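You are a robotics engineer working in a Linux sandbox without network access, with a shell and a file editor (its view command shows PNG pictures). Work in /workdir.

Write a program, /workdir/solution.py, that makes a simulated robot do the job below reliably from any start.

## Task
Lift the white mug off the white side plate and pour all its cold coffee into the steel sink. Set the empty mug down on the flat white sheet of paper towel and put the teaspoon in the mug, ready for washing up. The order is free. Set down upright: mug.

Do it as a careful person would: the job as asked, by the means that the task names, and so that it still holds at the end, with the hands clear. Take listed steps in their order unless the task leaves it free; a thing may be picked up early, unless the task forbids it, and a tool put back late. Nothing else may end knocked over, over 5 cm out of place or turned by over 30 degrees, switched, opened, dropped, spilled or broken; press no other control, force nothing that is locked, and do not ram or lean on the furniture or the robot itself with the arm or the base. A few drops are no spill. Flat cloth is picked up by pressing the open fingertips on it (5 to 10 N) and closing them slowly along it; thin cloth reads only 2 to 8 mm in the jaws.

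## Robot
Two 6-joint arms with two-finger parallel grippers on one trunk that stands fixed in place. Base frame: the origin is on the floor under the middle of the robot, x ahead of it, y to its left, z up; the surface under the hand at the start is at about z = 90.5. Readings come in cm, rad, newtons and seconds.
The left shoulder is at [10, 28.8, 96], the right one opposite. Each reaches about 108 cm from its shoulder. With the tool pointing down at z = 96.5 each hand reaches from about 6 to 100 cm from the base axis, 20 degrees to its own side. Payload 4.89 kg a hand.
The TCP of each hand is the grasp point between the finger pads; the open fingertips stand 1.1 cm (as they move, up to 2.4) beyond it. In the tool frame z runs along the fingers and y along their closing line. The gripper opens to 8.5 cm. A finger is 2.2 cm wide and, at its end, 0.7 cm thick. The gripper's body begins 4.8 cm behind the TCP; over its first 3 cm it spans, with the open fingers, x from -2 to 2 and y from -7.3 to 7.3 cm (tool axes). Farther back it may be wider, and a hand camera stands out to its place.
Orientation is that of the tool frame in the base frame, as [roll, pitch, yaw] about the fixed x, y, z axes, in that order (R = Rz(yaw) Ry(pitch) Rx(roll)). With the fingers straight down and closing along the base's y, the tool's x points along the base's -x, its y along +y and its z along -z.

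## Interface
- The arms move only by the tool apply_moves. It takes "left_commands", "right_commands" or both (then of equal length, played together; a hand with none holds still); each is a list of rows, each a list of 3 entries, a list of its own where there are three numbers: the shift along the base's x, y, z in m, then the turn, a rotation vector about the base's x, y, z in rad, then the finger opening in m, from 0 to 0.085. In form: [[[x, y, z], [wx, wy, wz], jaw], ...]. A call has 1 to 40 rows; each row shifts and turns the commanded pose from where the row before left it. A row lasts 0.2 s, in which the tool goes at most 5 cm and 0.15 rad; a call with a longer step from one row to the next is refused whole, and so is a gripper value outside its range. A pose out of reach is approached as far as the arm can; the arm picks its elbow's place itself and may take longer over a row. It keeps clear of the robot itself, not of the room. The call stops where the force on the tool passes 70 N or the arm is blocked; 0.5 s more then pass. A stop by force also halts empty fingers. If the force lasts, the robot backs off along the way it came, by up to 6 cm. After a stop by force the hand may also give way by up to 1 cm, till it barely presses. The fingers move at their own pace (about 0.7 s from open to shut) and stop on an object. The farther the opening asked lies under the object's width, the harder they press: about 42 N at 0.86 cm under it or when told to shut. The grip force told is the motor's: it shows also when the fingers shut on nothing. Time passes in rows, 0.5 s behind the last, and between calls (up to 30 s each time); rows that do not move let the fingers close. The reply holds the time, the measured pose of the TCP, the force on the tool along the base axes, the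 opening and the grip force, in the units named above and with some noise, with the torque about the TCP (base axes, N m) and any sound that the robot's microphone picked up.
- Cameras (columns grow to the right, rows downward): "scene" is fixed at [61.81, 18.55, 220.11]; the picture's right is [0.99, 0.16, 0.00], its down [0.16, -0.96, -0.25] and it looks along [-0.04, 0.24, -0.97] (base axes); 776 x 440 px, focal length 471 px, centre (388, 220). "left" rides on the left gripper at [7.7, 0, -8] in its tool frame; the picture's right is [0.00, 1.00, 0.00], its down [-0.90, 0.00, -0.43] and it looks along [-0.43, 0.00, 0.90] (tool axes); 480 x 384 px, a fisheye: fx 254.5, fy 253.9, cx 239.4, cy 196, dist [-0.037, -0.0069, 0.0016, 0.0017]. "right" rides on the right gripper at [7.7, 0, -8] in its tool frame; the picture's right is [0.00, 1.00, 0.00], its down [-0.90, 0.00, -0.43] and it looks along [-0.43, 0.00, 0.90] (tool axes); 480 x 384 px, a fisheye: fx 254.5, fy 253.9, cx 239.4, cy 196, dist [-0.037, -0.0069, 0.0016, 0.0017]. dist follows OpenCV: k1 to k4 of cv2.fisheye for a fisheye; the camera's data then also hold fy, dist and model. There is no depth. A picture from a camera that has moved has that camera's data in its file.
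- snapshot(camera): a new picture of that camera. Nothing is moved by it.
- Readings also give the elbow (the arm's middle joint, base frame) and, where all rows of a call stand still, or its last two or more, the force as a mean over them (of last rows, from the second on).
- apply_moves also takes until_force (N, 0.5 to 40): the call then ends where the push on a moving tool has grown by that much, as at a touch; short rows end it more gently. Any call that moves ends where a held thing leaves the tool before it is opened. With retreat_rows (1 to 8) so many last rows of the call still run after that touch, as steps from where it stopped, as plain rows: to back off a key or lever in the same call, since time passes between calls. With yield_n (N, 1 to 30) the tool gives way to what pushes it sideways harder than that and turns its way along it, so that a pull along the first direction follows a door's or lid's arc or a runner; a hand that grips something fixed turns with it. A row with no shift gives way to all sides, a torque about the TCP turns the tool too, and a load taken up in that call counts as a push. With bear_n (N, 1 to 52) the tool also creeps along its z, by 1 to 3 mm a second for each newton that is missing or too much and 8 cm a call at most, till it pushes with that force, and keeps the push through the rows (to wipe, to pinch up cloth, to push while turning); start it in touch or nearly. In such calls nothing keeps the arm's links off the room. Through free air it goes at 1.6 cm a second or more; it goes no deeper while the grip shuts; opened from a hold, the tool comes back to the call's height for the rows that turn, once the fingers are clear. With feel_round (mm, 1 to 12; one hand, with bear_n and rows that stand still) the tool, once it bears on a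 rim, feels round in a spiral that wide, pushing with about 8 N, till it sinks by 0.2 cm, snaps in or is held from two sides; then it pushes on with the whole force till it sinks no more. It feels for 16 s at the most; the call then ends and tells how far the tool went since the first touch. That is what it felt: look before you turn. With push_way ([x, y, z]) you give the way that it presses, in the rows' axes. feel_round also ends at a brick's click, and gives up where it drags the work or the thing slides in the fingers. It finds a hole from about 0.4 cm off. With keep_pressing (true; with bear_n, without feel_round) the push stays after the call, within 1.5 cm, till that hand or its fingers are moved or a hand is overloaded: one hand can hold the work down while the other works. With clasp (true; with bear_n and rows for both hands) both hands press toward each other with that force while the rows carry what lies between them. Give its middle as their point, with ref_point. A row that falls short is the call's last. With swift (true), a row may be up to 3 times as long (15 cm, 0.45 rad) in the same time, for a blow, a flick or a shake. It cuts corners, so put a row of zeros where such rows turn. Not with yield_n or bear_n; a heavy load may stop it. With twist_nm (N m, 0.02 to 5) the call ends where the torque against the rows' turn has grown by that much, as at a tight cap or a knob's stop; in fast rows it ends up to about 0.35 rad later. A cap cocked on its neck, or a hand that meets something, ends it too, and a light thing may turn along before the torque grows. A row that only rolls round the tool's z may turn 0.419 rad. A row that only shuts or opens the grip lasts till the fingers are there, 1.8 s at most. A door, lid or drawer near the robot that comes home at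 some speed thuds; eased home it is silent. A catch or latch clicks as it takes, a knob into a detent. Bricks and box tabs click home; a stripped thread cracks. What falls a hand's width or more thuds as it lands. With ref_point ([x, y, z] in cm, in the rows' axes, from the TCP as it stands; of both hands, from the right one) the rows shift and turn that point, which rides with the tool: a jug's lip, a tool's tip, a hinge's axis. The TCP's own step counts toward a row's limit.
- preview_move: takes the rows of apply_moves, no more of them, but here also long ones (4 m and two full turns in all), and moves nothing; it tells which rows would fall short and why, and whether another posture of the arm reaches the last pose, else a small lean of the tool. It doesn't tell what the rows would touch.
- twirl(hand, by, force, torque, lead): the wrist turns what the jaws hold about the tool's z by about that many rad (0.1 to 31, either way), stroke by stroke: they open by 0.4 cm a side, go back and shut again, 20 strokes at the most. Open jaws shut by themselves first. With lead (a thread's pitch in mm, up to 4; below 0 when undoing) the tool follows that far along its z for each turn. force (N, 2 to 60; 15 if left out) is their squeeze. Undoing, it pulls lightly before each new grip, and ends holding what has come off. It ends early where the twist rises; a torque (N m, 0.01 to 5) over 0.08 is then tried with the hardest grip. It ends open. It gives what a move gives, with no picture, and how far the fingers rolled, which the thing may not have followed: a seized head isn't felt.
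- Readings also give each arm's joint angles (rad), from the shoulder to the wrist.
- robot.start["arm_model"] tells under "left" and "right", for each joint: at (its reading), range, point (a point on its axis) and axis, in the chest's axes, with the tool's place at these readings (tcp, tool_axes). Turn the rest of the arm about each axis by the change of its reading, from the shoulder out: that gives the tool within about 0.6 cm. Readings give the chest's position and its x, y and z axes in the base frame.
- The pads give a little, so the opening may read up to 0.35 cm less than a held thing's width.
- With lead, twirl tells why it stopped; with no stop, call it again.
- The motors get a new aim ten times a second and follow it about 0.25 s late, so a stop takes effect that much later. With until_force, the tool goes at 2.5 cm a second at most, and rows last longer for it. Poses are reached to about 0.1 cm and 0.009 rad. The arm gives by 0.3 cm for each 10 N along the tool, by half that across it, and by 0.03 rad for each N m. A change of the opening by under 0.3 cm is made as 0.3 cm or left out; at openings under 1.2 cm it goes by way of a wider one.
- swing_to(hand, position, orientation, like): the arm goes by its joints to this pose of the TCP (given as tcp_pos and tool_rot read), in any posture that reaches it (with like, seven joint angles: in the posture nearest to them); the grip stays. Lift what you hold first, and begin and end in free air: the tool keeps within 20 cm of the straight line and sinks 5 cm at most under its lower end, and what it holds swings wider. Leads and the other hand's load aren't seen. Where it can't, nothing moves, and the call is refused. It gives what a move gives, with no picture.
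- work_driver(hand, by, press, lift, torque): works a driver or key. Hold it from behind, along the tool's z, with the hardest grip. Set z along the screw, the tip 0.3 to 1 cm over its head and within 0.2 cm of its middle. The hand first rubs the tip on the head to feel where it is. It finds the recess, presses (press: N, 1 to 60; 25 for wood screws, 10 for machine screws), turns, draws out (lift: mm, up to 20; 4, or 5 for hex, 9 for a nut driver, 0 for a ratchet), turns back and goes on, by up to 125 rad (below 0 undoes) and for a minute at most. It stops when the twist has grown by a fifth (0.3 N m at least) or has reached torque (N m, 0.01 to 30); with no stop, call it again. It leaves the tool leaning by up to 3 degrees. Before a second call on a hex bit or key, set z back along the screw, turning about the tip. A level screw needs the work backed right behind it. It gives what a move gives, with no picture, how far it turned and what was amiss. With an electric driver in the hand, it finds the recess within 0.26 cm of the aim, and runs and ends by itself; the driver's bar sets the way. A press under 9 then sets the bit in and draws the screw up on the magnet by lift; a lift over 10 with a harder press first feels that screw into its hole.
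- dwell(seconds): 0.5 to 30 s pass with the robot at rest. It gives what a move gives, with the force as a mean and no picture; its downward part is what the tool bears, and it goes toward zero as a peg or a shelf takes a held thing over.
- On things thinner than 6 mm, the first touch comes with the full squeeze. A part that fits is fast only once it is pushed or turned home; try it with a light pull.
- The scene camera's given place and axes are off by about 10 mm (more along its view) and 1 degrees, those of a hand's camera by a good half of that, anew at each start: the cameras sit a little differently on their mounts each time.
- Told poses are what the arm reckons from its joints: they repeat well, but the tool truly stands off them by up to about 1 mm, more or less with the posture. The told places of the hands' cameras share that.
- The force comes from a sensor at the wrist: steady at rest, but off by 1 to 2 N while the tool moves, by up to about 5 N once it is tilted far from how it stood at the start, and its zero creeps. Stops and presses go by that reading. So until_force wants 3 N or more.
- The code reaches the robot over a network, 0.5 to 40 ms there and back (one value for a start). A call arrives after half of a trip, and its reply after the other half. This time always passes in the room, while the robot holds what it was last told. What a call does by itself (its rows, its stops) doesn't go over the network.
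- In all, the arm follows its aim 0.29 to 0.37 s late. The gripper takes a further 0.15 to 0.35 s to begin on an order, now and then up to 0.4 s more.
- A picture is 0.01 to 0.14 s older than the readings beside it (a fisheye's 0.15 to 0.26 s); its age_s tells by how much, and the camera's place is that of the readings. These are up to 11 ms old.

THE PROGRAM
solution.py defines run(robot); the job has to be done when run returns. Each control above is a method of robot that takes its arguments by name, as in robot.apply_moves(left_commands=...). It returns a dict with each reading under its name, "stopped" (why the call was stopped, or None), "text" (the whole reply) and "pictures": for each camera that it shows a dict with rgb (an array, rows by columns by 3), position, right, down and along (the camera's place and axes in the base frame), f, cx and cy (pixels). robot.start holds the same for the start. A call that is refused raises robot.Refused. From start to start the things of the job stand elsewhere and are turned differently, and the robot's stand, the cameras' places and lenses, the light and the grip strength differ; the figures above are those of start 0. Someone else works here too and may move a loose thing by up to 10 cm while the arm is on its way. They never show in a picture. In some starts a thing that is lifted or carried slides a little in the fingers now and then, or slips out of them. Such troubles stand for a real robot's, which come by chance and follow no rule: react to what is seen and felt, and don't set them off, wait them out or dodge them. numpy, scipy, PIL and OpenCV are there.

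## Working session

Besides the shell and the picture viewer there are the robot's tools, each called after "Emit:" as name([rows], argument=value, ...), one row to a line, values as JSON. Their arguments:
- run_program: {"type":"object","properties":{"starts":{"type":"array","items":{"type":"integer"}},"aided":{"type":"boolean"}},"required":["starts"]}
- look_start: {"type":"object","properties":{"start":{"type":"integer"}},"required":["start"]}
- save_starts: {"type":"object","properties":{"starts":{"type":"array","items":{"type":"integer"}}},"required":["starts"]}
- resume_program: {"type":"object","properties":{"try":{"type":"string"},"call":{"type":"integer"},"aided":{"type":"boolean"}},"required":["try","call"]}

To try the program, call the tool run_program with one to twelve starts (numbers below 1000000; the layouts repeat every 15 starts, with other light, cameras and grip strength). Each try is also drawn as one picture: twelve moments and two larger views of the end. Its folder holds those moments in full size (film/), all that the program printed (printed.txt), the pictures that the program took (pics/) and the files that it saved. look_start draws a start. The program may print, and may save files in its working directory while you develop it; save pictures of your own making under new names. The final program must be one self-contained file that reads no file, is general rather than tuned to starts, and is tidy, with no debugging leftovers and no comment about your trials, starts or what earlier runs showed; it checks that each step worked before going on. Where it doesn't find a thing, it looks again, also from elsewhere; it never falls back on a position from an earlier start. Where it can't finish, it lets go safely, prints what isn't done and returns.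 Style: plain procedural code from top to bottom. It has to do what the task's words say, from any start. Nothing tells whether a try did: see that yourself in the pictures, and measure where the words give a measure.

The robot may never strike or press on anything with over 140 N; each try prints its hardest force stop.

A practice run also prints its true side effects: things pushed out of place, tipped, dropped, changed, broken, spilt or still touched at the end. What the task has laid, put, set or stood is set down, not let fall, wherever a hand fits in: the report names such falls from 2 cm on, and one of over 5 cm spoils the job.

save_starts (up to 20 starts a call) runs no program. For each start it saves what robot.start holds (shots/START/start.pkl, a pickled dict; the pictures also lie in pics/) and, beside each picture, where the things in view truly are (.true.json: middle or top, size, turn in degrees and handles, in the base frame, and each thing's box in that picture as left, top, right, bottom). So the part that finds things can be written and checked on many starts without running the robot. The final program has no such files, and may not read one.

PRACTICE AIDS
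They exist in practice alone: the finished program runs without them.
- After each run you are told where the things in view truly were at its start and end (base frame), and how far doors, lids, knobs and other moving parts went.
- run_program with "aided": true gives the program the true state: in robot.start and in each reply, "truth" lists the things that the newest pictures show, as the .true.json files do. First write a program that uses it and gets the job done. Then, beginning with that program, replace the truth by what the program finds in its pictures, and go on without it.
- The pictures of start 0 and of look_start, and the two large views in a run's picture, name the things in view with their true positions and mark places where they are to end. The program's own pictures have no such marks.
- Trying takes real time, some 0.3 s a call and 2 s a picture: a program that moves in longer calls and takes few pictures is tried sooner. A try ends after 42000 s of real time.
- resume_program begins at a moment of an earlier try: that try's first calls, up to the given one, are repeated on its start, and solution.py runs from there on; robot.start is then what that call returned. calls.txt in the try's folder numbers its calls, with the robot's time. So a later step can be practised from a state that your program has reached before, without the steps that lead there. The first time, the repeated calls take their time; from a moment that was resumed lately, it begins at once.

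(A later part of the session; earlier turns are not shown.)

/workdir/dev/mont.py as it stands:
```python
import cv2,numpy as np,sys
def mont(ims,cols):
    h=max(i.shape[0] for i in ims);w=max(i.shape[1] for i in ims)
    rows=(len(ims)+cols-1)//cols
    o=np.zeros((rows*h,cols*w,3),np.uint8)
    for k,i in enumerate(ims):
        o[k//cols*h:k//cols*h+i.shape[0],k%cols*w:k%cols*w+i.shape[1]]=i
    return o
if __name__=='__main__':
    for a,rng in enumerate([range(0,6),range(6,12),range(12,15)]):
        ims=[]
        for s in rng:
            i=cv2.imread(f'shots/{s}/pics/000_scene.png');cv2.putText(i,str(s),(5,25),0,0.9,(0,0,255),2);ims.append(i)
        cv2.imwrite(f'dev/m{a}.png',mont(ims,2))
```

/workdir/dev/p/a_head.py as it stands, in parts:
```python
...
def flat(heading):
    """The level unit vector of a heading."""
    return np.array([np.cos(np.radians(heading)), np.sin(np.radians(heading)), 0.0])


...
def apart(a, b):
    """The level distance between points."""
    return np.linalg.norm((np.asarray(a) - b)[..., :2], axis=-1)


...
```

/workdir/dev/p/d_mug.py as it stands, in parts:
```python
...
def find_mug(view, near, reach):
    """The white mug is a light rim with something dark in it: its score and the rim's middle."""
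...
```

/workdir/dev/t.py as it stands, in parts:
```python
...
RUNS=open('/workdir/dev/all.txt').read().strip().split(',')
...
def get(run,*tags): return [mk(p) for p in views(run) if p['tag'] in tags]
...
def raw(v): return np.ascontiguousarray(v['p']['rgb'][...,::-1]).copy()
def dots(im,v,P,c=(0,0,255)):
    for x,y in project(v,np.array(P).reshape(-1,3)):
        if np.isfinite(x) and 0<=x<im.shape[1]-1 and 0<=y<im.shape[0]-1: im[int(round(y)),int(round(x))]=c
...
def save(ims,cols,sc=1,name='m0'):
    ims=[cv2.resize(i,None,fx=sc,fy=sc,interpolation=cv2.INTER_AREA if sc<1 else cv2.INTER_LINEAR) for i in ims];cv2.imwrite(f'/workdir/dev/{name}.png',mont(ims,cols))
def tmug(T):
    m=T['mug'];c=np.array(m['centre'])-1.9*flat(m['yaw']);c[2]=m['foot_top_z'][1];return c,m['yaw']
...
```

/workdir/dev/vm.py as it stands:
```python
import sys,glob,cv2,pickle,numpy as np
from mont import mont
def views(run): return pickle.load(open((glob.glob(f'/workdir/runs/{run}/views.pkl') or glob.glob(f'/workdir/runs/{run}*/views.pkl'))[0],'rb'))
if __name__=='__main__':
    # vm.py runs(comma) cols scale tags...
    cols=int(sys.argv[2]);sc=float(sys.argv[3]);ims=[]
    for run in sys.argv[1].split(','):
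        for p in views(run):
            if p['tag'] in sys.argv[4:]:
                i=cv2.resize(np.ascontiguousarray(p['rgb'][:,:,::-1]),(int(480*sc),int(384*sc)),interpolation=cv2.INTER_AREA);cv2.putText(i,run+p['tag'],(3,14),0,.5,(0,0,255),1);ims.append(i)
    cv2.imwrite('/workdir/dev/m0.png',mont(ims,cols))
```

```bash
cd /workdir; cat dev/p/a_head.py dev/p/b_rect.py dev/p/c_cal.py dev/p/d_mug.py dev/p/e_spoon.py
```

```text
import cv2
import numpy as np
from scipy.optimize import least_squares
from scipy.spatial.transform import Rotation

UP = np.array([0.0, 0.0, 1.0])
CAMERA_AT = np.array([7.7, 0.0, -8.0])       # hand camera, in the tool frame
CAMERA_WAY = np.array([-0.43, 0.0, 0.903])
JAW_OPEN = 8.5

TOWEL_SIZE = (19.0, 19.0)
SINK_SIZE = (62.2, 54.4)
BASIN_SIZE = (52.0, 40.5)
BASIN_AHEAD = 2.8        # the basin lies this far in front of the sink's middle
SURFACE_GUESS = 90.5

# What is known so far; the surface's height and the camera's fix are measured on the way.
known = {"surface": SURFACE_GUESS, "camera_fix": np.zeros(6)}


# ---------------------------------------------------------------- geometry

def flat(heading):
    """The level unit vector of a heading."""
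    return np.array([np.cos(np.radians(heading)), np.sin(np.radians(heading)), 0.0])


def heading_of(vector):
    return np.degrees(np.arctan2(vector[1], vector[0])) % 360


def at_height(point, z):
    return np.array([point[0], point[1], z])


def apart(a, b):
    """The level distance between points."""
    return np.linalg.norm((np.asarray(a) - b)[..., :2], axis=-1)


def tool_axes(heading, pitch):
    """The fingers point along the heading and dip by the pitch, the camera on top."""
    cos, sin = np.cos(np.radians(pitch)), np.sin(np.radians(pitch))
    x = flat(heading) * sin + UP * cos
    z = flat(heading) * cos - UP * sin
    return np.column_stack([x, np.cross(z, x), z])


def grid(centre, yaw, reach, step):
    """A level square of points; its columns run along the yaw."""
    ticks = np.arange(-round(reach / step), round(reach / step) + 1) * step
    return centre + ticks[None, :, None] * flat(yaw) + ticks[:, None, None] * flat(yaw + 90)


# ---------------------------------------------------------------- pictures

def lens_radius(view, angle):
    if view["dist"] is None:
        return np.tan(np.minimum(angle, 1.5))
    return angle * (1 + sum(k * angle ** (2 * i + 2) for i, k in enumerate(view["dist"])))


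def hidden_pixels(view, tcp, axes, jaw):
    """The pixels of a hand picture that show the gripper or the lens's dark corners."""
    rows, columns = np.indices(view["rgb"].shape[:2])
    offset = (np.dstack([columns, rows]) - view["centre"]) / view["focal"]
    radius = np.linalg.norm(offset, axis=2) + 1e-9
    angles = np.linspace(0, 1.4, 100)
    angle = np.interp(radius, lens_radius(view, angles), angles)
    rays = np.dstack([offset * (np.sin(angle) / radius)[..., None], np.cos(angle)]) @ view["axes"].T @ axes
    origin = (view["at"] - tcp) @ axes
    tips = 1.1 + 1.3 * np.sqrt(max(0, 1 - (jaw / JAW_OPEN) ** 2))
    hidden = angle > 1.1
    for x in np.linspace(-1.2, 1.2, 5):
        length = (x - origin[0]) / np.minimum(rays[..., 0], -1e-3)
        y = np.abs(origin[1] + length * rays[..., 1])
        behind = tips + 0.6 - origin[2] - length * rays[..., 2]
        inner = jaw / 2 - np.interp(behind, [4.5, 7], [0.4, 1.5])
        outer = jaw / 2 + np.interp(behind, [0, 3.0, 3.5, 7], [1.3, 1.6, 3.6, 5])
        hidden |= (behind > 0) & (y > inner) & (y < outer) | (behind > tips + 5.2)
    return hidden


def make_view(picture, tcp=None, axes=None, jaw=None):
    """A picture with its camera; what a hand picture cannot show is NaN."""
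    view = {
        "rgb": np.array(picture["rgb"], np.float32),
        "at": np.array(picture["position"], float),
        "axes": np.column_stack([picture["right"], picture["down"], picture["along"]]),
        "focal": np.array([picture["f"], picture.get("fy", picture["f"])]),
        "centre": np.array([picture["cx"], picture["cy"]]),
        "dist": picture.get("dist"),
        "on_hand": tcp is not None,
    }
    view["rgb"] = cv2.GaussianBlur(view["rgb"], (0, 0), 0.7)
    if jaw is not None:
        view["rgb"][hidden_pixels(view, tcp, axes, jaw)] = np.nan
    logs = np.log(view["rgb"] + 15)
    view["light"] = logs.mean(axis=2)
    view["blue"] = logs[..., 2] - logs[..., 1]
    view["paper"] = logs[..., 2] + view["blue"]
    down, right = np.gradient(view["light"])
    dd, rr, dr = (cv2.GaussianBlur(product, (7, 7), 1.5) for product in (down * down, right * right, down * right))
    strong = down * down + right * right
    weak = (dd + rr) / 2 - np.hypot((dd - rr) / 2, dr)
    view["lines"] = cv2.GaussianBlur(strong / (strong + 0.035 ** 2), (5, 5), 0.8)
    view["specks"] = weak / (weak + 0.025 ** 2)
    return view


def camera_pose(view, fix=None):
    """The camera's place and axes, with the measured error of its mount taken out."""
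    if not view["on_hand"]:
        return view["at"], view["axes"]
    fix = known["camera_fix"] if fix is None else fix
    turn = Rotation.from_rotvec(fix[3:], degrees=True).as_matrix()
    return view["at"] + view["axes"] @ fix[:3], view["axes"] @ turn


def project(view, points, fix=None):
    at, axes = camera_pose(view, fix)
    local = (points - at) @ axes
    side = np.linalg.norm(local[..., :2], axis=-1, keepdims=True) + 1e-9
    angle = np.minimum(np.arctan2(side, local[..., 2:]), 1.5)
    return view["centre"] + view["focal"] * local[..., :2] / side * lens_radius(view, angle)


def sample(view, layer, points):
    """A layer of the picture at a two-dimensional array of points in the room."""
    pixels = project(view, points).astype(np.float32)
    return cv2.remap(view[layer], pixels, None, cv2.INTER_LINEAR, borderValue=(np.nan,) * 3)


def masked_mean(values, mask):
    """The mean of the seen values under a mask, for each place of the mask's middle."""
    kernel = mask.astype(np.float32) / mask.sum()
    seen = np.isfinite(values)
    total = cv2.filter2D(np.where(seen, values, 0).astype(np.float32), -1, kernel, borderType=cv2.BORDER_CONSTANT)
    share = cv2.filter2D(seen.astype(np.float32), -1, kernel, borderType=cv2.BORDER_CONSTANT)
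    return np.where(share > 0.3, total / np.maximum(share, 0.3), np.nan)


def best_place(score, points):
    score = np.nan_to_num(score, nan=-9)
    index = np.unravel_index(np.argmax(score), score.shape)
    return float(score[index]), points[index]


# ---------------------------------------------------------------- towel and sink

def rectangle_score(level, inside, size, step):
    """For each middle of a rectangle: does the level rise by 1 at all its sides, and is it filled?"""
    sides = []
    gap = round(0.8 / step)
    for axis in (1, 0):
        rise = np.clip(np.roll(level, -gap, axis) - np.roll(level, gap, axis), -1, 1)
        half, length = round(size[1 - axis] / 2 / step), round(size[axis] * 0.45 / step) * 2 + 1
        line = masked_mean(rise, np.ones((length, 1) if axis else (1, length)))
        sides += [np.roll(line, half, axis), -np.roll(line, -half, axis)]
    sides = np.nan_to_num(sides)
    filled = masked_mean(inside, np.ones([round((side - 3) / 2 / step) * 2 + 1 for side in size[::-1]]))
    return cv2.GaussianBlur((sides.mean(axis=0) + sides.min(axis=0)) / 2 * np.nan_to_num(filled), (0, 0), 0.4 / step)


def find_rectangle(maps, size, near, reach, step):
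    """The best rectangle in the maps of the counter: its score, middle and first side's heading."""
    best = (-9, near, 0.0)
    for yaws in (np.arange(0, 90 if size[0] == size[1] else 180, 4.0), np.arange(-3, 3.1)):
        for yaw in best[2] + yaws:
            points = grid(at_height(near, known["surface"]), yaw, reach + max(size) / 2 + 3, step)
            score = rectangle_score(*maps(points), size, step)
            score[apart(points, near) > reach] = np.nan
            best = max(best, (*best_place(score, points), yaw), key=lambda found: found[0])
    return best


def find_towel(view, near, reach, rim=None):
    """The towel is a calm square, lighter and bluer than the counter; the mug may hide part of it."""
    def maps(points):
        level = cv2.GaussianBlur(sample(view, "paper", points), (3, 3), 0) / 0.1
        if rim is not None:
            behind_rim = rim + (rim - view["at"]) * MUG_HEIGHT / (view["at"] - rim)[2]
            level[(apart(points, rim) < 5) | (apart(points, behind_rim) < 6.3)] = np.nan
        return level, np.clip(1.5 - 4 * np.hypot(*np.gradient(level)), 0, 1)
    return find_rectangle(maps, TOWEL_SIZE, near, reach, 0.5)


def find_sink(views):
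    """Steel is as much bluer than the counter as the towel is; all the views are taken together."""
    def median_blue(half_side):
        outline = towel_outline(known["towel"], known["towel_yaw"], 2 * half_side)[0]
        return np.nanmedian([sample(view, "blue", outline[None]) for view in views])

    counter, paper = median_blue(TOWEL_SIZE[0] / 2 + 2), median_blue(TOWEL_SIZE[0] / 2 - 2)

    def maps(points):
        blue = np.array([sample(view, "blue", points) for view in views])
        steel = np.clip(1.6 * (blue - counter) / max(paper - counter, 0.015) - 0.4, 0, 1)
        seen = np.isfinite(steel).sum(axis=0)
        level = np.where(seen > 0, np.nansum(steel, axis=0) / np.maximum(seen, 1), np.nan)
        return level, level
    return find_rectangle(maps, SINK_SIZE, known["towel"], 70, 0.8)


def over_basin(points, margin):
    offsets = np.abs((points - known["basin"]) @ np.column_stack([known["along"], known["back"]]))
    return np.all(offsets < np.array(BASIN_SIZE) / 2 + margin, axis=-1)


def towel_outline(middle, yaw, size=TOWEL_SIZE[0]):
    """Points along the towel's four sides, and the inward direction at each."""
    along = np.linspace(-0.44, 0.44, 20)[:, None] * size
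    points = [middle - flat(yaw + turn) * size / 2 + along * flat(yaw + turn + 90) for turn in (0, 90, 180, 270)]
    return np.concatenate(points), np.repeat([flat(yaw + turn) for turn in (0, 90, 180, 270)], 20, axis=0)


def find_edges(view, layer, points, ways, reach, step, least):
    """Where the layer rises most along each way from its point: pixels, and which of them count."""
    offsets = np.arange(-reach, reach + step / 2, step)
    values = sample(view, layer, points[:, None] + offsets[None, :, None] * ways[:, None])
    rise = np.nan_to_num(cv2.GaussianBlur(values[:, 4:] - values[:, :-4], (5, 1), 1))
    top = np.clip(rise.argmax(axis=1), 1, rise.shape[1] - 2)
    before, peak, after = (rise[np.arange(len(top)), top + k] for k in (-1, 0, 1))
    shift = offsets[top + 2] + step * np.clip((after - before) / (4 * peak - 2 * before - 2 * after + 1e-9), -1, 1)
    good = (peak > least) & (peak >= np.maximum(before, after)) & np.isfinite(values).all(axis=1)
    return project(view, points + shift[:, None] * ways), good


def edge_errors(view, points, ways, pixels, fix=None):
    """How many pixels the found edges lie off a level outline."""
    here = project(view, points, fix)
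    along = project(view, points + 0.1 * np.cross(UP, ways), fix) - here
    miss = pixels - here
    return (miss[:, 0] * along[:, 1] - miss[:, 1] * along[:, 0]) / np.linalg.norm(along, axis=1)


def calibrate(views, towels):
    """Fits the camera's mount and the towel to its edges in all views; gives the towel and the share that fits."""
    def errors(guess, edges):
        outline = towel_outline(guess[6:9], guess[9], guess[10])
        misses = [edge_errors(view, *outline, pixels, guess[:6])[good] for view, (pixels, good) in zip(views, edges)]
        return np.concatenate(misses + [guess[:6] / 1.0, [(guess[10] - TOWEL_SIZE[0]) * 5]])

    middle, yaw = towels[0]
    guess = np.r_[known["camera_fix"], middle, yaw, TOWEL_SIZE[0]]
    outlines = [towel_outline(place, yaw + (turn - yaw + 45) % 90 - 45) for place, turn in towels]
    for reach in (1.5, 0.7):
        edges = [find_edges(view, "paper", *outline, reach, 0.08, 0.02) for view, outline in zip(views, outlines)]
        guess = least_squares(errors, guess, args=(edges,), loss="soft_l1", f_scale=0.4).x
        known["camera_fix"] = guess[:6]
        outlines = [towel_outline(guess[6:9], guess[9], guess[10])] * len(views)
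    share = np.sum(np.abs(errors(guess, edges)[:-7]) < 0.8) / (80 * len(views))
    return guess[6:9], guess[9], share


# ---------------------------------------------------------------- mug

MUG_HEIGHT = 10.5
MUG_DEPTH = 9.75
MUG_RADIUS = 3.9
RIM_RADIUS = 3.62
DISC_RADIUS = 3.35


def ring_mask(radius, width, step):
    """Weights of a ring, with the row and column offsets of their cells."""
    size = round((radius + width) / step)
    offsets = np.mgrid[-size:size + 1, -size:size + 1] * step
    return np.clip(1 - np.abs(np.hypot(*offsets) - radius) / width, 0, 1), offsets


def circle_score(light, radius, step, contrast):
    """For each middle of a circle: does it get lighter outward all round?"""
    rises = np.nan_to_num(np.gradient(light)) / step
    rises /= np.hypot(*rises) + contrast
    ring, offsets = ring_mask(radius, step, step)
    return sum(cv2.filter2D(rise, -1, ring / ring.sum() * offset / radius, borderType=cv2.BORDER_CONSTANT)
               for rise, offset in zip(rises, offsets))


def fit_circle(view, middle, radius, reach, least):
    """Fits a level circle to the edge near it: its middle, and the share of it that was seen."""
    ways = np.array([flat(heading) for heading in range(0, 360, 6)])
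    for _ in range(2):
        pixels, good = find_edges(view, "light", middle + radius * ways, ways, reach, 0.05, least)
        if good.sum() < 15:
            return middle, 0.0
        fit = least_squares(lambda guess: edge_errors(view, guess + radius * ways, ways, pixels)[good],
                            middle, loss="soft_l1", f_scale=0.5)
        middle = fit.x
    return middle, np.sum(np.abs(fit.fun) < 1.5) / len(ways)


def find_mug(view, near, reach):
    """The white mug is a light rim with something dark in it: its score and the rim's middle."""
    step = 0.15
    points = grid(at_height(near, known["surface"] + MUG_HEIGHT + 0.3), 0, reach + 5, step)
    light = sample(view, "light", points)
    rim = masked_mean(light, ring_mask(RIM_RADIUS + 0.1, 0.2, step)[0])
    inside = (ring_mask(0, DISC_RADIUS - 0.5, step)[0] > 0).astype(np.uint8)
    darkest = cv2.erode(cv2.blur(np.nan_to_num(light, nan=6), (7, 7)), inside)
    score = circle_score(light, RIM_RADIUS, step, 0.2) * np.clip((rim - darkest) / 0.7, 0, 1)
    score[apart(points, near) > reach] = np.nan
    return best_place(score, points)


def find_disc(view, rim, reach):
    """The dark disc in the mug, which is the coffee or else the bottom: its middle and the share seen."""
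    found = []
    for depth in np.arange(1.5, 15, 0.4):
        points = grid(rim - UP * depth, 0, reach + 4, 0.12)
        score = circle_score(sample(view, "light", points), DISC_RADIUS, 0.12, 2.0)
        found.append(best_place(np.where(apart(points, rim) < reach, score, np.nan), points))
    return fit_circle(view, max(found, key=lambda disc: disc[0])[1], DISC_RADIUS, 0.5, 0.12)


def find_bar(view, middle, radii, headings):
    """The narrow bar that runs outward from a middle at one of the headings: its contrast and heading."""
    found = []
    for heading in headings:
        sides = np.array([-0.9, -0.2, 0.2, 0.9])[:, None, None] * flat(heading + 90)
        right, *bar, left = sample(view, "light", middle + radii[:, None] * flat(heading) + sides)
        bar = np.mean(bar, axis=0)
        ridge = np.abs(bar - right) + np.abs(bar - left) - np.abs(right - left)
        found.append((np.clip(np.nan_to_num(ridge), 0, 0.4).mean(), heading % 360))
    return max(found)


# ---------------------------------------------------------------- spoon

SPOON_LENGTH = 14.0
BOWL_AT = 4.6            # from the spoon's middle to that of its bowl


def bowl_oval(long, wide, count):
    """Points round the bowl's middle but for the neck: along, across and up from the spoon's middle."""
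    angles = np.linspace(0.7 - np.pi, np.pi - 0.7, count)
    return np.column_stack([BOWL_AT + long * np.cos(angles), wide * np.sin(angles), np.full(count, 1.2)])


def handle_lines(sides, first=-6.8, last=1.4):
    """Points on lines along the handle."""
    return np.array([[along, side, np.interp(along, [-5, 0.5], [0.2, 1.25])]
                     for side in sides for along in np.arange(first, last, 0.4)])


BOWL = np.concatenate([bowl_oval(2.1, 1.2, 24), bowl_oval(1.6, 0.8, 16), bowl_oval(0.9, 0.4, 8)])
ROUND_BOWL = bowl_oval(3.1, 2.1, 28)
HANDLE = handle_lines([-0.25, 0.25])
BESIDE_HANDLE = handle_lines([-1.25, 1.25])
PAST_HANDLE = handle_lines([-0.25, 0.25], -10.5, -7.7)


def spoon_scores(view, poses):
    """For each (x, y, heading): is there a speckled bowl with a line for a handle, and calm around them?"""
    ahead = np.array([flat(heading) for heading in poses[:, 2]])
    frames = np.stack([ahead, np.cross(UP, ahead), np.broadcast_to(UP, ahead.shape)], axis=1)
    middles = np.column_stack([poses[:, :2], np.full(len(poses), known["surface"])])

    def values(layer, part):
        return sample(view, layer, middles[:, None] + part @ frames)

    def mean(layer, part, unseen):
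        return np.nan_to_num(values(layer, part), nan=unseen).mean(axis=1)

    specks = np.sort(np.nan_to_num(values("specks", BOWL)), axis=1)
    bowl = specks[:, :len(BOWL) * 2 // 3].mean(axis=1) - 0.7 * mean("specks", ROUND_BOWL, 0.2)
    handle = mean("lines", HANDLE, 0) - 0.7 * mean("lines", BESIDE_HANDLE, 0.3) - 0.4 * mean("lines", PAST_HANDLE, 0.3)
    right, left = np.split(values("light", BESIDE_HANDLE), 2, axis=1)
    alike = np.nan_to_num(1 / (1 + ((right - left) / 0.3) ** 2), nan=0.5).mean(axis=1)
    return np.sqrt(np.clip(bowl, 0, 1) * np.clip(handle, 0, 1) * alike)


def find_spoon(view, near, reach):
    """The lying spoon: its score, its middle and the heading from its handle to its bowl."""
    step = 0.3
    points = grid(at_height(near, known["surface"] + 1.2), 0, reach + BOWL_AT + 4, step)
    specks = sample(view, "specks", points)
    bowls = masked_mean(specks, ring_mask(0, 2.2, step)[0]) - masked_mean(specks, ring_mask(3.2, 0.6, step)[0])
    bowls[(apart(points, near) > reach + BOWL_AT) | over_basin(points, 1.5)] = np.nan
    found = []
    for _ in range(10):
        bowl = best_place(bowls, points)[1]
        bowls[apart(points, bowl) < 2] = np.nan
        poses = np.array([[*(bowl - BOWL_AT * flat(heading))[:2], heading] for heading in range(0, 360, 3)])
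        pose = poses[np.argmax(spoon_scores(view, poses))]
        for size in (0.4, 0.2, 0.1, 0.05):
            poses = pose + size * np.mgrid[-2:3, -2:3, -10:11:5].reshape(3, -1).T
            scores = spoon_scores(view, poses)
            pose = poses[np.argmax(scores)]
        found.append((scores.max(), at_height(pose, known["surface"]), pose[2] % 360))
    return max(found, key=lambda spoon: spoon[0])
```

```bash
cd /workdir; cat dev/p/n_move.py dev/p/o_survey.py dev/p/p_mugjob.py
```

```text
# ---------------------------------------------------------------- moving the left hand

DOWN_PITCH = 64.5        # the camera then looks straight down
hand = {"reply": None, "heading": 180.0, "jaw": JAW_OPEN}


def hand_pose():
    reply = hand["reply"]
    return np.array(reply["left_tcp_pos"], float), Rotation.from_euler("xyz", reply["left_tool_rot"]).as_matrix()


def hand_angles():
    """Heading and pitch; the heading is counted on past a full turn, as the wrist is."""
    axes = hand_pose()[1]
    heading = heading_of(np.cross(UP, axes[:, 1]))
    heading += 360 * round((hand["heading"] - heading) / 360)
    return heading, np.degrees(np.arctan2(-axes[2, 2], axes[2, 0]))


def jaw_width():
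    return hand["reply"]["left_gripper_width"]


def rows_through(poses):
    point, axes = hand_pose()
    rows = []
    for target, heading, pitch in poses:
        goal = tool_axes(heading, pitch)
        turn = Rotation.from_matrix(goal @ axes.T).as_rotvec()
        rows.append([((target - point) / 100).tolist(), turn.tolist(), hand["jaw"] / 100])
        point, axes = target, goal
    return rows


def between(first, last, shares):
    return [tuple(a + (b - a) * share for a, b in zip(first, last)) for share in shares]


def reachable(robot, *poses):
    """Can the hand go through these (point, heading, pitch) in turn?"""
    corners = [(hand_pose()[0], *hand_angles()), *poses]
    path = [pose for leg in zip(corners, poses) for pose in between(*leg, (0.25, 0.5, 0.75, 1))]
    return "every row is in reach" in robot.preview_move(left_commands=rows_through(path))["text"]


def follow(robot, poses, **options):
    """Plays the poses, one a row, until they end, a touch is felt or the load is lost."""
    for first in range(0, len(poses), 40):
        part = poses[first:first + 40]
        hand["heading"] = (part[0][1] + part[-1][1]) / 2
        hand["reply"] = robot.apply_moves(left_commands=rows_through(part), **options)
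        stopped = hand["reply"]["stopped"]
        if stopped and ("until_force" in options or "left the tool" in stopped):
            return
        if stopped:
            raise RuntimeError(f"the arm was stopped: {stopped}")


def move(robot, point, heading=None, pitch=None, speed=18, turn=33, **options):
    """An eased straight move, at most speed cm and turn degrees a second; tells whether it got there."""
    now = (hand_pose()[0], *hand_angles())
    goal = (point, now[1] if heading is None else heading, now[2] if pitch is None else pitch)
    seconds = 1.5 * max(np.linalg.norm(point - now[0]) / speed, np.hypot(goal[1] - now[1], goal[2] - now[2]) / turn)
    shares = np.linspace(0, 1, max(2, int(np.ceil(seconds / 0.2))) + 1)[1:]
    follow(robot, between(now, goal, shares ** 2 * (3 - 2 * shares)), **options)
    return np.linalg.norm(hand_pose()[0] - point) < 0.5


def rise_to(robot, height, speed=10):
    """Straight up to a height over the counter."""
    point = hand_pose()[0]
    if point[2] < known["surface"] + height - 0.5:
        move(robot, at_height(point, known["surface"] + height), speed=speed)


def stand_still(robot, rows):
    hand["reply"] = robot.apply_moves(left_commands=[[[0, 0, 0], [0, 0, 0], hand["jaw"] / 100]] * rows)


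def set_jaw(robot, opening):
    hand["jaw"] = opening
    stand_still(robot, 3)


def snapshot(robot, mask_fingers=True):
    """A hand picture, taken at rest because pictures lag behind the readings."""
    stand_still(robot, 1)
    picture = robot.snapshot(camera="left")["pictures"]["left"]
    return make_view(picture, *hand_pose(), jaw_width() if mask_fingers else None)


def look_pose(target, distance, heading, pitch=DOWN_PITCH):
    return target - tool_axes(heading, pitch) @ (CAMERA_AT + distance * CAMERA_WAY), heading, pitch


def look(robot, target, distance, heading, pitch=DOWN_PITCH):
    """Points the hand's camera at a target from a distance and takes a picture."""
    hand["jaw"] = JAW_OPEN
    move(robot, *look_pose(target, distance, heading, pitch))
    return snapshot(robot)


# ---------------------------------------------------------------- looking round

def best(findings):
    return max(findings, key=lambda finding: finding[0])


def survey_towel(robot, views):
    """Finds the towel and measures it, the counter's height and the camera's mount from three sides."""
    home = hand_pose()[0]
    score, towel, yaw = best(find_towel(view, home + [20, 0, 0], 65) for view in views)
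    for heading in (135, 90, 45, 20):
        if score < 0.6:
            move(robot, home, heading, DOWN_PITCH)
            score, towel, yaw = find_towel(snapshot(robot), home + [20, 0, 0], 65)
    if score < 0.6:
        raise RuntimeError("the paper towel was not found")
    for _ in range(3):
        known["camera_fix"] = np.zeros(6)
        close, towels = [], []
        for heading, pitch in ((200, 100), (135, 70), (45, 62)):
            close.append(look(robot, towel - 4 * flat(heading_of(towel)), 33, heading, pitch))
            score, seen, yaw = find_towel(close[-1], towel, 16)
            towel = seen if score > 0.5 else towel
            towels.append((towel, yaw))
        middle, yaw, share = calibrate(close, towels)
        if share > 0.6:
            known.update(surface=middle[2] - 0.2, towel=middle - 0.2 * UP, towel_yaw=yaw)
            return close
    raise RuntimeError("the paper towel could not be measured")


def survey_sink(robot, views):
    """Finds the basin and the counter's directions: along it toward the sink, and back from its edge."""
    views, last = list(views), None
    for turn in (0, -30, 30, 0):
        score, sink, yaw = find_sink(views)
        ways = [flat(yaw + quarter) for quarter in (0, 90, 180, 270)]
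        along = max(ways, key=lambda way: way @ (sink - known["towel"]))
        back = np.cross(along, UP) * np.sign(np.cross(along, UP) @ sink)
        if last is not None and score > 0.15 and apart(sink, last) < 2.5:
            known.update(basin=sink - BASIN_AHEAD * back, along=along, back=back)
            return
        last = sink
        views.append(look(robot, known["towel"] + 28 * along, 42, heading_of(along) + turn, 45))
    raise RuntimeError("the sink was not found")


def counter_spot(beside, behind):
    """A place on the counter: so far beside the sink, and so far behind its front edge."""
    front = known["basin"] + (BASIN_AHEAD - SINK_SIZE[1] / 2) * known["back"]
    return front - (SINK_SIZE[0] / 2 + beside) * known["along"] + behind * known["back"]


def search_spots(robot, guesses):
    """The guesses and then a sweep of the counter, as far as the camera gets over them clear of the wall."""
    sweep = [counter_spot(beside, behind) for beside in (12, 34, 54, -10) for behind in (4, 22)]
    for spot in guesses + sweep:
        if (spot - known["basin"]) @ known["back"] < 6 and reachable(
                robot, look_pose(at_height(spot, known["surface"]), 33, heading_of(known["back"]))):
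            yield spot


def survey(robot):
    pictures = robot.start["pictures"]
    scene, first = make_view(pictures["scene"]), make_view(pictures["left"], *hand_pose(), jaw_width())
    close = survey_towel(robot, [first, scene])
    survey_sink(robot, [first] + close)
    mugs = sorted((find_mug(view, known["towel"], 45) for view in [scene] + close), key=lambda mug: -mug[0])
    known["mug_guesses"] = [rim for score, rim in mugs if score > 0.3 and not over_basin(rim, 0)]
    known["spoon"] = best(find_spoon(view, known["towel"], 35) for view in close)[1:]


def locate_mug(robot):
    """Looks into the mug from above and notes its rim, its handle and whether it is empty; gives the view."""
    handle = known.get("handle")
    heading = heading_of(known["back"]) if handle is None else (handle + 180) % 360
    for guess in search_spots(robot, known["mug_guesses"]):
        for _ in range(3):
            view = look(robot, at_height(guess, known["surface"] + MUG_HEIGHT), 21, heading)
            score, rim = find_mug(view, guess, 16)
            if score < 0.45 or over_basin(rim, 0):
                break
            if apart(rim, guess) < 2:
                rim, share = fit_circle(view, rim, RIM_RADIUS, 0.35, 0.02)
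                if share < 0.5:
                    break
                disc, share = find_disc(view, rim, 1)
                if not known["emptied"] and share > 0.6:
                    known["emptied"] = rim[2] - disc[2] > MUG_DEPTH - 0.9
                    rim = at_height(disc, rim[2])
                rim[2] = np.clip(rim[2], known["surface"] + MUG_HEIGHT, known["surface"] + MUG_HEIGHT + 1.5)
                headings = np.arange(0, 360, 2) if handle is None else handle + np.arange(-30, 31, 2)
                contrast, seen = find_bar(view, rim - 1.6 * UP, np.arange(4.8, 7, 0.2), headings)
                known.update(rim=rim, mug_guesses=[rim], handle=seen if handle is None or contrast > 0.1 else handle)
                return view
            guess = rim
    raise RuntimeError("no upright white mug was found")


def locate_towel(robot, view):
    """Finds the towel again, in the given view or else from other sides."""
    for heading in (None, 45, 135, 200):
        if heading is not None:
            view = look(robot, known["towel"], 34, heading)
        score, towel, yaw = find_towel(view, known["towel"], 16, known["rim"])
        if score > 0.5:
            known.update(towel=towel, towel_yaw=yaw)
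            return
    raise RuntimeError("the paper towel was not found again")


def locate_spoon(robot):
    """Looks at the spoon from above, until two views agree on its place."""
    headings = [np.clip(hand_angles()[0], 45, 135), 200]
    for guess in search_spots(robot, [known["spoon"][0]] * 2):
        heading = headings.pop(0) if headings else heading_of(known["back"])
        for _ in range(3):
            score, spoon, yaw = find_spoon(look(robot, guess, 27, heading), guess, 18)
            if score < 0.4:
                break
            if apart(spoon, guess) < 1.5:
                known["spoon"] = (spoon, yaw)
                return
            guess = spoon
    raise RuntimeError("the teaspoon was not found")


# ---------------------------------------------------------------- room for the hand

# Balls round fingers, knuckles, body, wrist and camera: x, y, z in the tool frame, and radius.
HAND_BALLS = np.array(
    [[0, side * y, z, radius] for side in (-1, 1)
     for y, z, radius in ((2, 1.3, 1.3), (2.6, -1, 1.5), (4.5, -3.5, 2), (5, -6.5, 2))]
    + [[0, 0, -7, 3.5], [0, 0, -11, 4], [0, 0, -15, 4.5], [0, 0, -20, 5], [7.7, 0, -9, 3.5]])
FINGER_CORNER = np.array([-1.1, 0, 2.36])    # the lowest point of a nearly shut, slanted hand

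# Two ways to take the spoon, as pitch and distance behind its middle: to stand it up, and just to move it.
SLANTED, FROM_ABOVE = (60, 2.6), (90, 2.1)


def spoon_grasp(spoon, yaw, style, heading=None):
    """The hand's pose with its fingertips on the counter at both sides of the spoon's handle."""
    pitch, behind = style
    heading = yaw if heading is None else heading
    return spoon - behind * flat(yaw) - tool_axes(heading, pitch) @ FINGER_CORNER, heading, pitch


def room_beside_mug(pose, place, handle):
    """The gap between the hand at a pose and the mug standing at a place."""
    balls = pose[0] + HAND_BALLS[:, :3] @ tool_axes(*pose[1:]).T
    above = np.maximum(balls[:, 2] - known["surface"] - MUG_HEIGHT, 0)
    beside = np.minimum(apart(balls, place) - MUG_RADIUS, apart(balls, place + 6.2 * flat(handle)) - 1.7)
    return np.min(np.hypot(np.maximum(beside, 0), above) - HAND_BALLS[:, 3])


def place_on_towel(handle):
    """The place near the towel's middle that is off the spoon and leaves the most room to take it."""
    spoon, yaw = known["spoon"]
    spoon_line = spoon + np.linspace(-0.5, 0.5, 15)[:, None] * SPOON_LENGTH * flat(yaw)

    def merit(place):
        rooms = [min(room_beside_mug(spoon_grasp(spoon, yaw, style), place, handle), 2.5)
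                 for style in (SLANTED, FROM_ABOVE)]
        return 5 * min(apart(spoon_line, place).min(), 7) + sum(rooms) - 0.3 * apart(place, known["towel"])
    return max(grid(known["towel"], known["towel_yaw"], 3.2, 0.8).reshape(-1, 3), key=merit)


def mug_on_towel():
    offset = (known["rim"] - known["towel"]) @ tool_axes(known["towel_yaw"], 90)
    return np.abs(offset[:2]).max() < TOWEL_SIZE[0] / 2 - MUG_RADIUS - 0.5


# ---------------------------------------------------------------- handling the mug

MUG_PITCH = 45
RIM_IN_HAND = np.array([0.18, 0, 2.52])      # ahead, left and up from the TCP, the mug upright
CARRY_HEIGHT = 4.6                           # of the mug's foot over the counter


def rim_offset(heading):
    return RIM_IN_HAND[0] * flat(heading) + RIM_IN_HAND[2] * UP


def holding_mug():
    return hand["jaw"] == 0 and abs(jaw_width() - 2 * MUG_RADIUS) < 0.4


def disc_in_hand(robot):
    """The dark disc of the upright mug in the tool frame."""
    view = snapshot(robot, mask_fingers=False)
    point, axes = hand_pose()
    return (find_disc(view, point + RIM_IN_HAND[2] * UP, 2)[0] - point) @ axes


def mug_sits_well(robot, most):
    """Is the mug still in the fingers, and has it slid in them by no more than so much?"""
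    return holding_mug() and np.linalg.norm(disc_in_hand(robot) - known["disc_in_hand"]) < most


def release_mug(robot):
    set_jaw(robot, JAW_OPEN)
    move(robot, hand_pose()[0] - 5 * flat(hand_angles()[0]) + 2 * UP, speed=5)
    rise_to(robot, MUG_HEIGHT + 6)


def grip_mug(robot):
    """Grips the mug by its sides, over its handle if that is in reach; tells whether that worked."""
    rim = known["rim"]
    for turn in (180, 160, 200, 145, 215, 0):
        heading = (known["handle"] + turn) % 360
        grasp = rim - rim_offset(heading)
        way_in = [grasp - 6 * flat(heading) + 6 * UP, grasp - 5 * flat(heading), grasp]
        if reachable(robot, *[(point, heading, MUG_PITCH) for point in way_in]):
            break
    else:
        raise RuntimeError("the mug is out of reach")
    move(robot, way_in[0], heading, MUG_PITCH)
    for point in way_in[1:]:
        score, seen = find_mug(snapshot(robot), rim, 3)
        if score < 0.35 or apart(seen, rim) > 0.7 or not move(robot, point, speed=4, until_force=5):
            move(robot, way_in[1] if point is grasp else way_in[0], speed=5)
            move(robot, way_in[0], speed=8)
            return False
    set_jaw(robot, 0)
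    if not holding_mug():
        release_mug(robot)
        return False
    known.update(disc_in_hand=disc_in_hand(robot), handle_in_hand=known["handle"] - heading)
    return True


def lower_mug(robot):
    """Lowers the mug until it stands, lets go and draws the hand back."""
    point, heading = hand_pose()[0], hand_angles()[0]
    if holding_mug():
        lowest = known["surface"] + MUG_HEIGHT - RIM_IN_HAND[2] - 1.2
        move(robot, at_height(point, lowest), speed=1.8, until_force=4)
    known.update(mug_guesses=[point], handle=(heading + known["handle_in_hand"]) % 360)
    release_mug(robot)


def carry_pose(place, heading):
    rim = at_height(place, known["surface"] + CARRY_HEIGHT + MUG_HEIGHT)
    return rim - rim_offset(heading), heading, MUG_PITCH


def carry_mug(robot, place, heading):
    if holding_mug():
        move(robot, *carry_pose(place, heading), speed=10, turn=20)


def lift_mug(robot, most):
    """Lifts the mug in two steps; if it does not come along, it is stood back."""
    foot = known["rim"][2] - MUG_HEIGHT - known["surface"]
    for height in (foot + 1.8, CARRY_HEIGHT):
        rise_to(robot, height + MUG_HEIGHT - RIM_IN_HAND[2], speed=4)
        if not mug_sits_well(robot, most):
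            lower_mug(robot)
            return False
    return True


def pour_pose(tilt):
    """The hand's pose with the mug tilted about its lip, which sinks toward the basin meanwhile."""
    heading = heading_of(known["along"] - 0.2 * known["back"])
    height = np.interp(tilt, [0, 70], [CARRY_HEIGHT + MUG_HEIGHT, 2])
    lip = known["basin"] - 7 * known["along"] - 5.2 * known["back"] + height * UP
    lip_in_hand = (RIM_IN_HAND + [MUG_RADIUS, 0, 0]) @ tool_axes(0, MUG_PITCH)
    return lip - tool_axes(heading, MUG_PITCH + tilt) @ lip_in_hand, heading, MUG_PITCH + tilt


def pour_out(robot, most):
    """Carries the mug to the sink and empties it there, unless it slides too far on the way."""
    point, heading, _ = pour_pose(0)
    carry_mug(robot, known["towel"], (hand_angles()[0] + heading) / 2)
    if not mug_sits_well(robot, most):
        return
    carry_mug(robot, point + rim_offset(heading), heading)
    if not mug_sits_well(robot, most + 0.3):
        return
    follow(robot, [pour_pose(tilt) for tilt in np.r_[np.linspace(2, 75, 35), np.linspace(76.5, 120, 30)]])
    hand["reply"] = robot.dwell(seconds=2.5)
    follow(robot, [pour_pose(tilt) for tilt in np.linspace(hand_angles()[1] - MUG_PITCH, 0, 26)[1:]])


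def set_mug_on_towel(robot):
    for turn in (0.45, 1, 3):
        heading = heading_of(known["along"] + turn * known["back"])
        place = place_on_towel(heading + known["handle_in_hand"])
        point = carry_pose(place, heading)[0]
        if reachable(robot, (point, heading, MUG_PITCH), (point - 6 * flat(heading) - 5 * UP, heading, MUG_PITCH)):
            break
    carry_mug(robot, place, heading)
    lower_mug(robot)


def settle_mug(robot, move_it=False):
    """Works until the mug is seen standing empty on the towel; gives that view."""
    for attempt in range(8):
        view = locate_mug(robot)
        if known["emptied"]:
            locate_towel(robot, view)
            known["placed"] = mug_on_towel()
            if known["placed"] and not move_it:
                return view
        most_slide = 1.2 if attempt < 4 else 2.0
        if grip_mug(robot) and lift_mug(robot, most_slide):
            if not known["emptied"]:
                pour_out(robot, most_slide)
            set_mug_on_towel(robot)
            move_it = False
    raise RuntimeError("the mug would not stay in the fingers")
```

```bash
cd /workdir; cat dev/p/q_spoonjob.py dev/tail.py dev/t.py dev/x1.py
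```

```text
# ---------------------------------------------------------------- handling the spoon

SPOON_JAW = 3.0
TRAVEL_HEIGHT = 17       # the hand then clears the mug
STAND_PITCH = 130        # the slanted hold then has the spoon nearly upright


def holding_spoon():
    return hand["jaw"] == 0 and jaw_width() > 0.14


def spoon_in_hand(points):
    """Points of the spoon, from its middle, in the tool frame of the slanted hold."""
    return (points + [SLANTED[1], 0, 0]) @ tool_axes(0, SLANTED[0]) + FINGER_CORNER


def choose_grasp(robot, spoon, yaw, style):
    """A heading in reach for this style of grasp that is clear of the mug, or None."""
    for skew in (0, 3, -3, 6, -6, 9, -9, 13, -13):
        for heading in (yaw + skew, yaw + skew + (360 if yaw < 180 else -360)):
            point, _, pitch = pose = spoon_grasp(spoon, yaw, style, heading)
            if not -60 < heading < 420 or room_beside_mug(pose, known["rim"], known["handle"]) < 1:
                continue
            over = at_height(point, known["surface"] + TRAVEL_HEIGHT)
            if reachable(robot, (over, heading, pitch), (point, heading - 1, pitch), (point, heading + 1, pitch)):
                return heading
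    return None


def take_spoon(robot, style, heading):
    """Goes down on the spoon, looking twice that it is still there, grips and lifts it."""
    spoon, yaw = known["spoon"]
    point, _, pitch = spoon_grasp(spoon, yaw, style, heading)
    hand["jaw"] = SPOON_JAW
    move(robot, at_height(point, known["surface"] + TRAVEL_HEIGHT), heading, pitch)
    for height, speed in ((3.5, 8), (0.8, 5)):
        score, seen, turned = find_spoon(snapshot(robot), spoon, 2)
        there = score > 0.25 and apart(seen, spoon) < 1.2 and flat(turned) @ flat(yaw) > np.cos(np.radians(8))
        point = spoon_grasp(seen, turned, style, heading)[0]
        if not there or not move(robot, point + height * UP, speed=speed, until_force=8):
            rise_to(robot, TRAVEL_HEIGHT)
            return False
    move(robot, point - UP, speed=1, until_force=4)
    known["spoon_hold"] = (style, heading)
    move(robot, hand_pose()[0] + 0.15 * UP)
    set_jaw(robot, 0)
    move(robot, hand_pose()[0] + 3 * UP, speed=5)
    if not holding_spoon():
        set_jaw(robot, SPOON_JAW)
    rise_to(robot, TRAVEL_HEIGHT)
    return holding_spoon()


def lay_spoon(robot, spoon, yaw, style, heading):
    """Lays the held spoon on the counter."""
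    point, _, pitch = spoon_grasp(spoon, yaw, style, heading)
    rise_to(robot, TRAVEL_HEIGHT)
    move(robot, at_height(point, known["surface"] + TRAVEL_HEIGHT), heading, pitch)
    if holding_spoon():
        move(robot, point + 1.2 * UP, speed=8, until_force=8)
        move(robot, point - UP, speed=1, until_force=3)
        known["spoon"] = (spoon, yaw)
    set_jaw(robot, SPOON_JAW)
    rise_to(robot, TRAVEL_HEIGHT)


def stand_spoon_in_mug(robot):
    """Lowers the spoon bowl first to the mug's bottom and lets go; keeps hold if it is not in the mug."""
    rim = known["rim"]
    heading = max((180, 150, 210), key=lambda heading: min(-flat(heading) @ flat(known["handle"]), -0.5))
    tip = tool_axes(heading, STAND_PITCH) @ spoon_in_hand(np.array([SPOON_LENGTH / 2, 0, 0.9]))
    over = rim + 2.5 * UP - tip
    move(robot, over, heading, STAND_PITCH)
    for depth, ahead in ((2, 0), (8, 1.3)):
        score, seen = find_mug(snapshot(robot), rim, 3)
        there = holding_spoon() and score > 0.3 and apart(seen, rim) < 1
        if not there or not move(robot, rim - depth * UP + ahead * flat(heading) - tip, speed=4, until_force=4):
            break
    else:
        move(robot, rim - (MUG_DEPTH + 0.8) * UP + 1.5 * flat(heading) - tip, speed=1.2, until_force=3)
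        view = snapshot(robot)
        point, axes = hand_pose()
        if np.nanmean(sample(view, "lines", point + spoon_in_hand(BOWL)[None] @ axes.T)) < 0.12:
            set_jaw(robot, 2)
            move(robot, point - 7 * axes[:, 2], speed=5)
    move(robot, at_height(hand_pose()[0], over[2]), speed=6)


def move_spoon(robot):
    """Stands the spoon in the mug, or first lays it aside if the mug is in the hand's way.

    Tells whether the hand could get at the spoon at all."""
    locate_spoon(robot)
    spoon, yaw = known["spoon"]
    heading = choose_grasp(robot, spoon, yaw, SLANTED)
    if heading is not None:
        if take_spoon(robot, SLANTED, heading):
            stand_spoon_in_mug(robot)
            if holding_spoon():
                lay_spoon(robot, spoon, yaw, SLANTED, heading)
        return True
    heading = choose_grasp(robot, spoon, yaw, FROM_ABOVE)
    if heading is None:
        return False
    if take_spoon(robot, FROM_ABOVE, heading):
        aside = heading_of(known["along"])
        spot = max((counter_spot(beside, -1) for beside in (12, 18, 24)), key=lambda spot: min(
            room_beside_mug(spoon_grasp(spot, aside, SLANTED), known["rim"], known["handle"]), 2.5))
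        lay_spoon(robot, spot, aside, FROM_ABOVE, aside)
    return True


def spoon_in_mug(view):
    """Seen from above, the spoon's handle sticks out over the rim, away from the mug's own handle."""
    return find_bar(view, known["rim"], np.arange(4.3, 5.4, 0.1), known["handle"] + np.arange(30, 331, 3))[0] > 0.14


# ---------------------------------------------------------------- the job

def let_go(robot):
    """Puts down whatever is held."""
    if holding_mug():
        rise_to(robot, CARRY_HEIGHT + MUG_HEIGHT)
        move(robot, hand_pose()[0], pitch=MUG_PITCH, turn=20)
        set_mug_on_towel(robot)
    elif holding_spoon():
        rise_to(robot, TRAVEL_HEIGHT + 8)
        lay_spoon(robot, *known["spoon"], *known["spoon_hold"])


def do_job(robot):
    survey(robot)
    settle_mug(robot)
    for _ in range(6):
        got_at_spoon = move_spoon(robot)
        if spoon_in_mug(settle_mug(robot, move_it=not got_at_spoon)):
            return
    raise RuntimeError("the teaspoon was not seen in the mug")


def run(robot):
    known.update(surface=SURFACE_GUESS, camera_fix=np.zeros(6), emptied=False, placed=False)
    hand.update(reply=robot.start, heading=180.0, jaw=JAW_OPEN)
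    try:
        do_job(robot)
        print("Done: the mug stands empty on the paper towel, with the teaspoon in it.")
    except (RuntimeError, robot.Refused) as trouble:
        steps = {"pouring the coffee out": known["emptied"], "setting the mug on the paper towel": known["placed"],
                 "putting the teaspoon in the mug": False}
        print(f"Gave up, as {trouble}. Not done: " + "; ".join(step for step, done in steps.items() if not done))
    try:
        let_go(robot)
        rise_to(robot, TRAVEL_HEIGHT + 10)
    except (RuntimeError, robot.Refused) as trouble:
        print(f"The hand could not be drawn clear, as {trouble}.")


import pickle as _pk, time as _time
_LOG=[];_VIEWS=[]
def _fmt(x):
    if isinstance(x,dict): return 'view'
    if isinstance(x,(tuple,list)): return '('+' '.join(_fmt(k) for k in x)+')'
    if isinstance(x,np.ndarray): return '['+' '.join('%.2f'%k for k in x.ravel()[:6])+']'
    if isinstance(x,(float,np.floating)): return '%.2f'%x
    return str(x)
_depth=[0]
def _wrap(name):
    f=globals()[name]
    def g(*a,**k):
        _depth[0]+=1
        try: r=f(*a,**k)
        finally: _depth[0]-=1
        R=hand['reply'];_LOG.append(f"{R['time_s']:6.1f} p{len(_VIEWS)-1:<2} "+' '*_depth[0]+f"{name} -> {_fmt(r)}"+(f"   tcp {R['left_tcp_pos']} w {R['left_gripper_width']} F {R['left_contact_force']}" if name in('grip_mug','lift_mug','take_spoon','mug_sits_well','set_jaw') else '')+(f" rim {_fmt(known['rim'])} h {known['handle']} e {known['emptied']}" if name=='locate_mug' else ''))
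        return r
    globals()[name]=g
for _n in 'find_towel find_sink calibrate find_mug find_disc find_bar find_spoon locate_mug grip_mug lift_mug mug_sits_well pour_out place_on_towel lower_mug choose_grasp take_spoon lay_spoon stand_spoon_in_mug set_jaw'.split(): _wrap(_n)
_mv=make_view
def make_view(picture,tcp=None,axes=None,jaw=None):
    _VIEWS.append(dict(picture,tag='p%d'%len(_VIEWS),tcp=(tcp,axes),jaw=jaw,width=7.7 if jaw is None else jaw,known=dict(known)));return _mv(picture,tcp,axes,jaw)
_fl=follow
def follow(robot,poses,**o):
    try: _fl(robot,poses,**o)
    finally:
        R=hand['reply'];extra=[l[:90] for l in R['text'].split('\n') if not l.startswith(('left_','right_','time_s','chest','stopped','left joints allow'))]
        if R['stopped'] or extra: _LOG.append(f"{R['time_s']:6.1f}     STOP {(R['stopped'] or '')[:60]} {R['left_tcp_pos']} {extra}")
_run=run
def run(robot):
    try: _run(robot)
    finally:
        open('log.txt','w').write('\n'.join(_LOG)+'\n');_pk.dump(_VIEWS,open('views.pkl','wb'))
        print('pictures',len(_VIEWS),'grips',sum('grip_mug' in l for l in _LOG),'spoon takes',sum('take_spoon' in l for l in _LOG))
import sys,glob,pickle,numpy as np,cv2,time
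from mont import mont
from vm import views
from geo import U,V,load
for f in sorted(glob.glob('/workdir/dev/p/[a-m]_*.py')): exec(compile(open(f).read(),f,'exec'))
RUNS=open('/workdir/dev/all.txt').read().strip().split(',')
def mk(p):
    if 'dist' not in p or p['dist'] is None: v=make_view(p)
    else: v=make_view(p,p['tcp'][0],p['tcp'][1],p.get('width',8.5) if not 7.5<p.get('width',8.5)<8 else None)
    v['p']=p;return v
def get(run,*tags): return [mk(p) for p in views(run) if p['tag'] in tags]
def u8(a,lo=None,hi=None):
    if a.ndim==3: return np.ascontiguousarray(np.nan_to_num(a,nan=0).clip(0,255).astype(np.uint8)[...,::-1])
    lo=np.nanpercentile(a,1) if lo is None else lo;hi=np.nanpercentile(a,99) if hi is None else hi
    return cv2.cvtColor((np.nan_to_num((a-lo)/(hi-lo),nan=0).clip(0,1)*255).astype(np.uint8),cv2.COLOR_GRAY2BGR)
def raw(v): return np.ascontiguousarray(v['p']['rgb'][...,::-1]).copy()
def dots(im,v,P,c=(0,0,255)):
    for x,y in project(v,np.array(P).reshape(-1,3)):
        if np.isfinite(x) and 0<=x<im.shape[1]-1 and 0<=y<im.shape[0]-1: im[int(round(y)),int(round(x))]=c
def lab(im,s): cv2.putText(im,s,(2,12),0,.42,(0,0,255),1);return im
def save(ims,cols,sc=1,name='m0'):
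    ims=[cv2.resize(i,None,fx=sc,fy=sc,interpolation=cv2.INTER_AREA if sc<1 else cv2.INTER_LINEAR) for i in ims];cv2.imwrite(f'/workdir/dev/{name}.png',mont(ims,cols))
def tmug(T):
    m=T['mug'];c=np.array(m['centre'])-1.9*flat(m['yaw']);c[2]=m['foot_top_z'][1];return c,m['yaw']
import os
CAL=pickle.load(open('/workdir/dev/cal.pkl','rb')) if os.path.exists('/workdir/dev/cal.pkl') else {}
def use(run): known.update(surface=90.5,camera_fix=CAL[run],along=-U,back=V,basin=np.array(views(run)[3]['truth']['kitchen sink']['centre'])-2.8*V)
exec(open('t.py').read())
for run in RUNS:
  use(run);o2=[]
  T=views(run)[3]['truth'];tw=np.array(T['paper towel']['centre']);known.update(towel=tw,towel_yaw=53)
  s,k,ky=find_sink(get(run,'tw0','tw1','tw2','start_left'));o2.append(f"S {s:.2f} {apart(k,T['kitchen sink']['centre']):.1f} {ky:.0f}")
  m=tmug(T)[0]
  for v in get(run,'start_scene','start_left','tw0','tw1','tw2'):
    s,c=find_mug(v,tw,45);o2.append(f"{s:.2f} {apart(c,m):4.1f}")
  print(run[9:].ljust(2),' | '.join(o2))
```

```bash
cd /workdir/dev; cat > x1.py <<'E'
exec(open('t.py').read())
ims=[]
for run in RUNS[:8]:
  use(run);o2=[]
  T=views(run)[3]['truth'];tw=np.array(T['paper towel']['centre']);known.update(towel=tw,towel_yaw=53)
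  m=tmug(T)[0]
  for v in get(run,'start_scene','tw2'):
    s,c=find_mug(v,tw,45);o2.append(f"{s:.2f} {apart(c,m):4.1f} uv {c@U:.0f} {c@V:.0f}")
    if len(ims)<6:
      im=raw(v);dots(im,v,[c+3.62*flat(h) for h in range(0,360,10)]);ims.append(cv2.resize(im,(480,384)) if im.shape[1]!=480 else im)
  print(run[9:].ljust(2),' | '.join(o2))
save(ims,3,1)
E
python x1.py
```

```text
0  0.91 21.0 uv 40 96 | 0.66  0.3 uv 47 76
1  0.90 26.9 uv 41 102 | 0.71  0.4 uv 47 76
2  0.91 22.8 uv 32 96 | 0.73  0.3 uv 42 76
3  0.90 23.3 uv 40 98 | 0.85 22.6 uv 40 98
4  0.89  1.5 uv 53 76 | 0.76  0.5 uv 52 76
5  0.87  1.7 uv 41 75 | 0.77 22.8 uv 35 98
6  0.92 23.7 uv 40 99 | 0.87 22.7 uv 40 98
7  0.86  1.8 uv 45 76 | 0.70  0.3 uv 47 76
```

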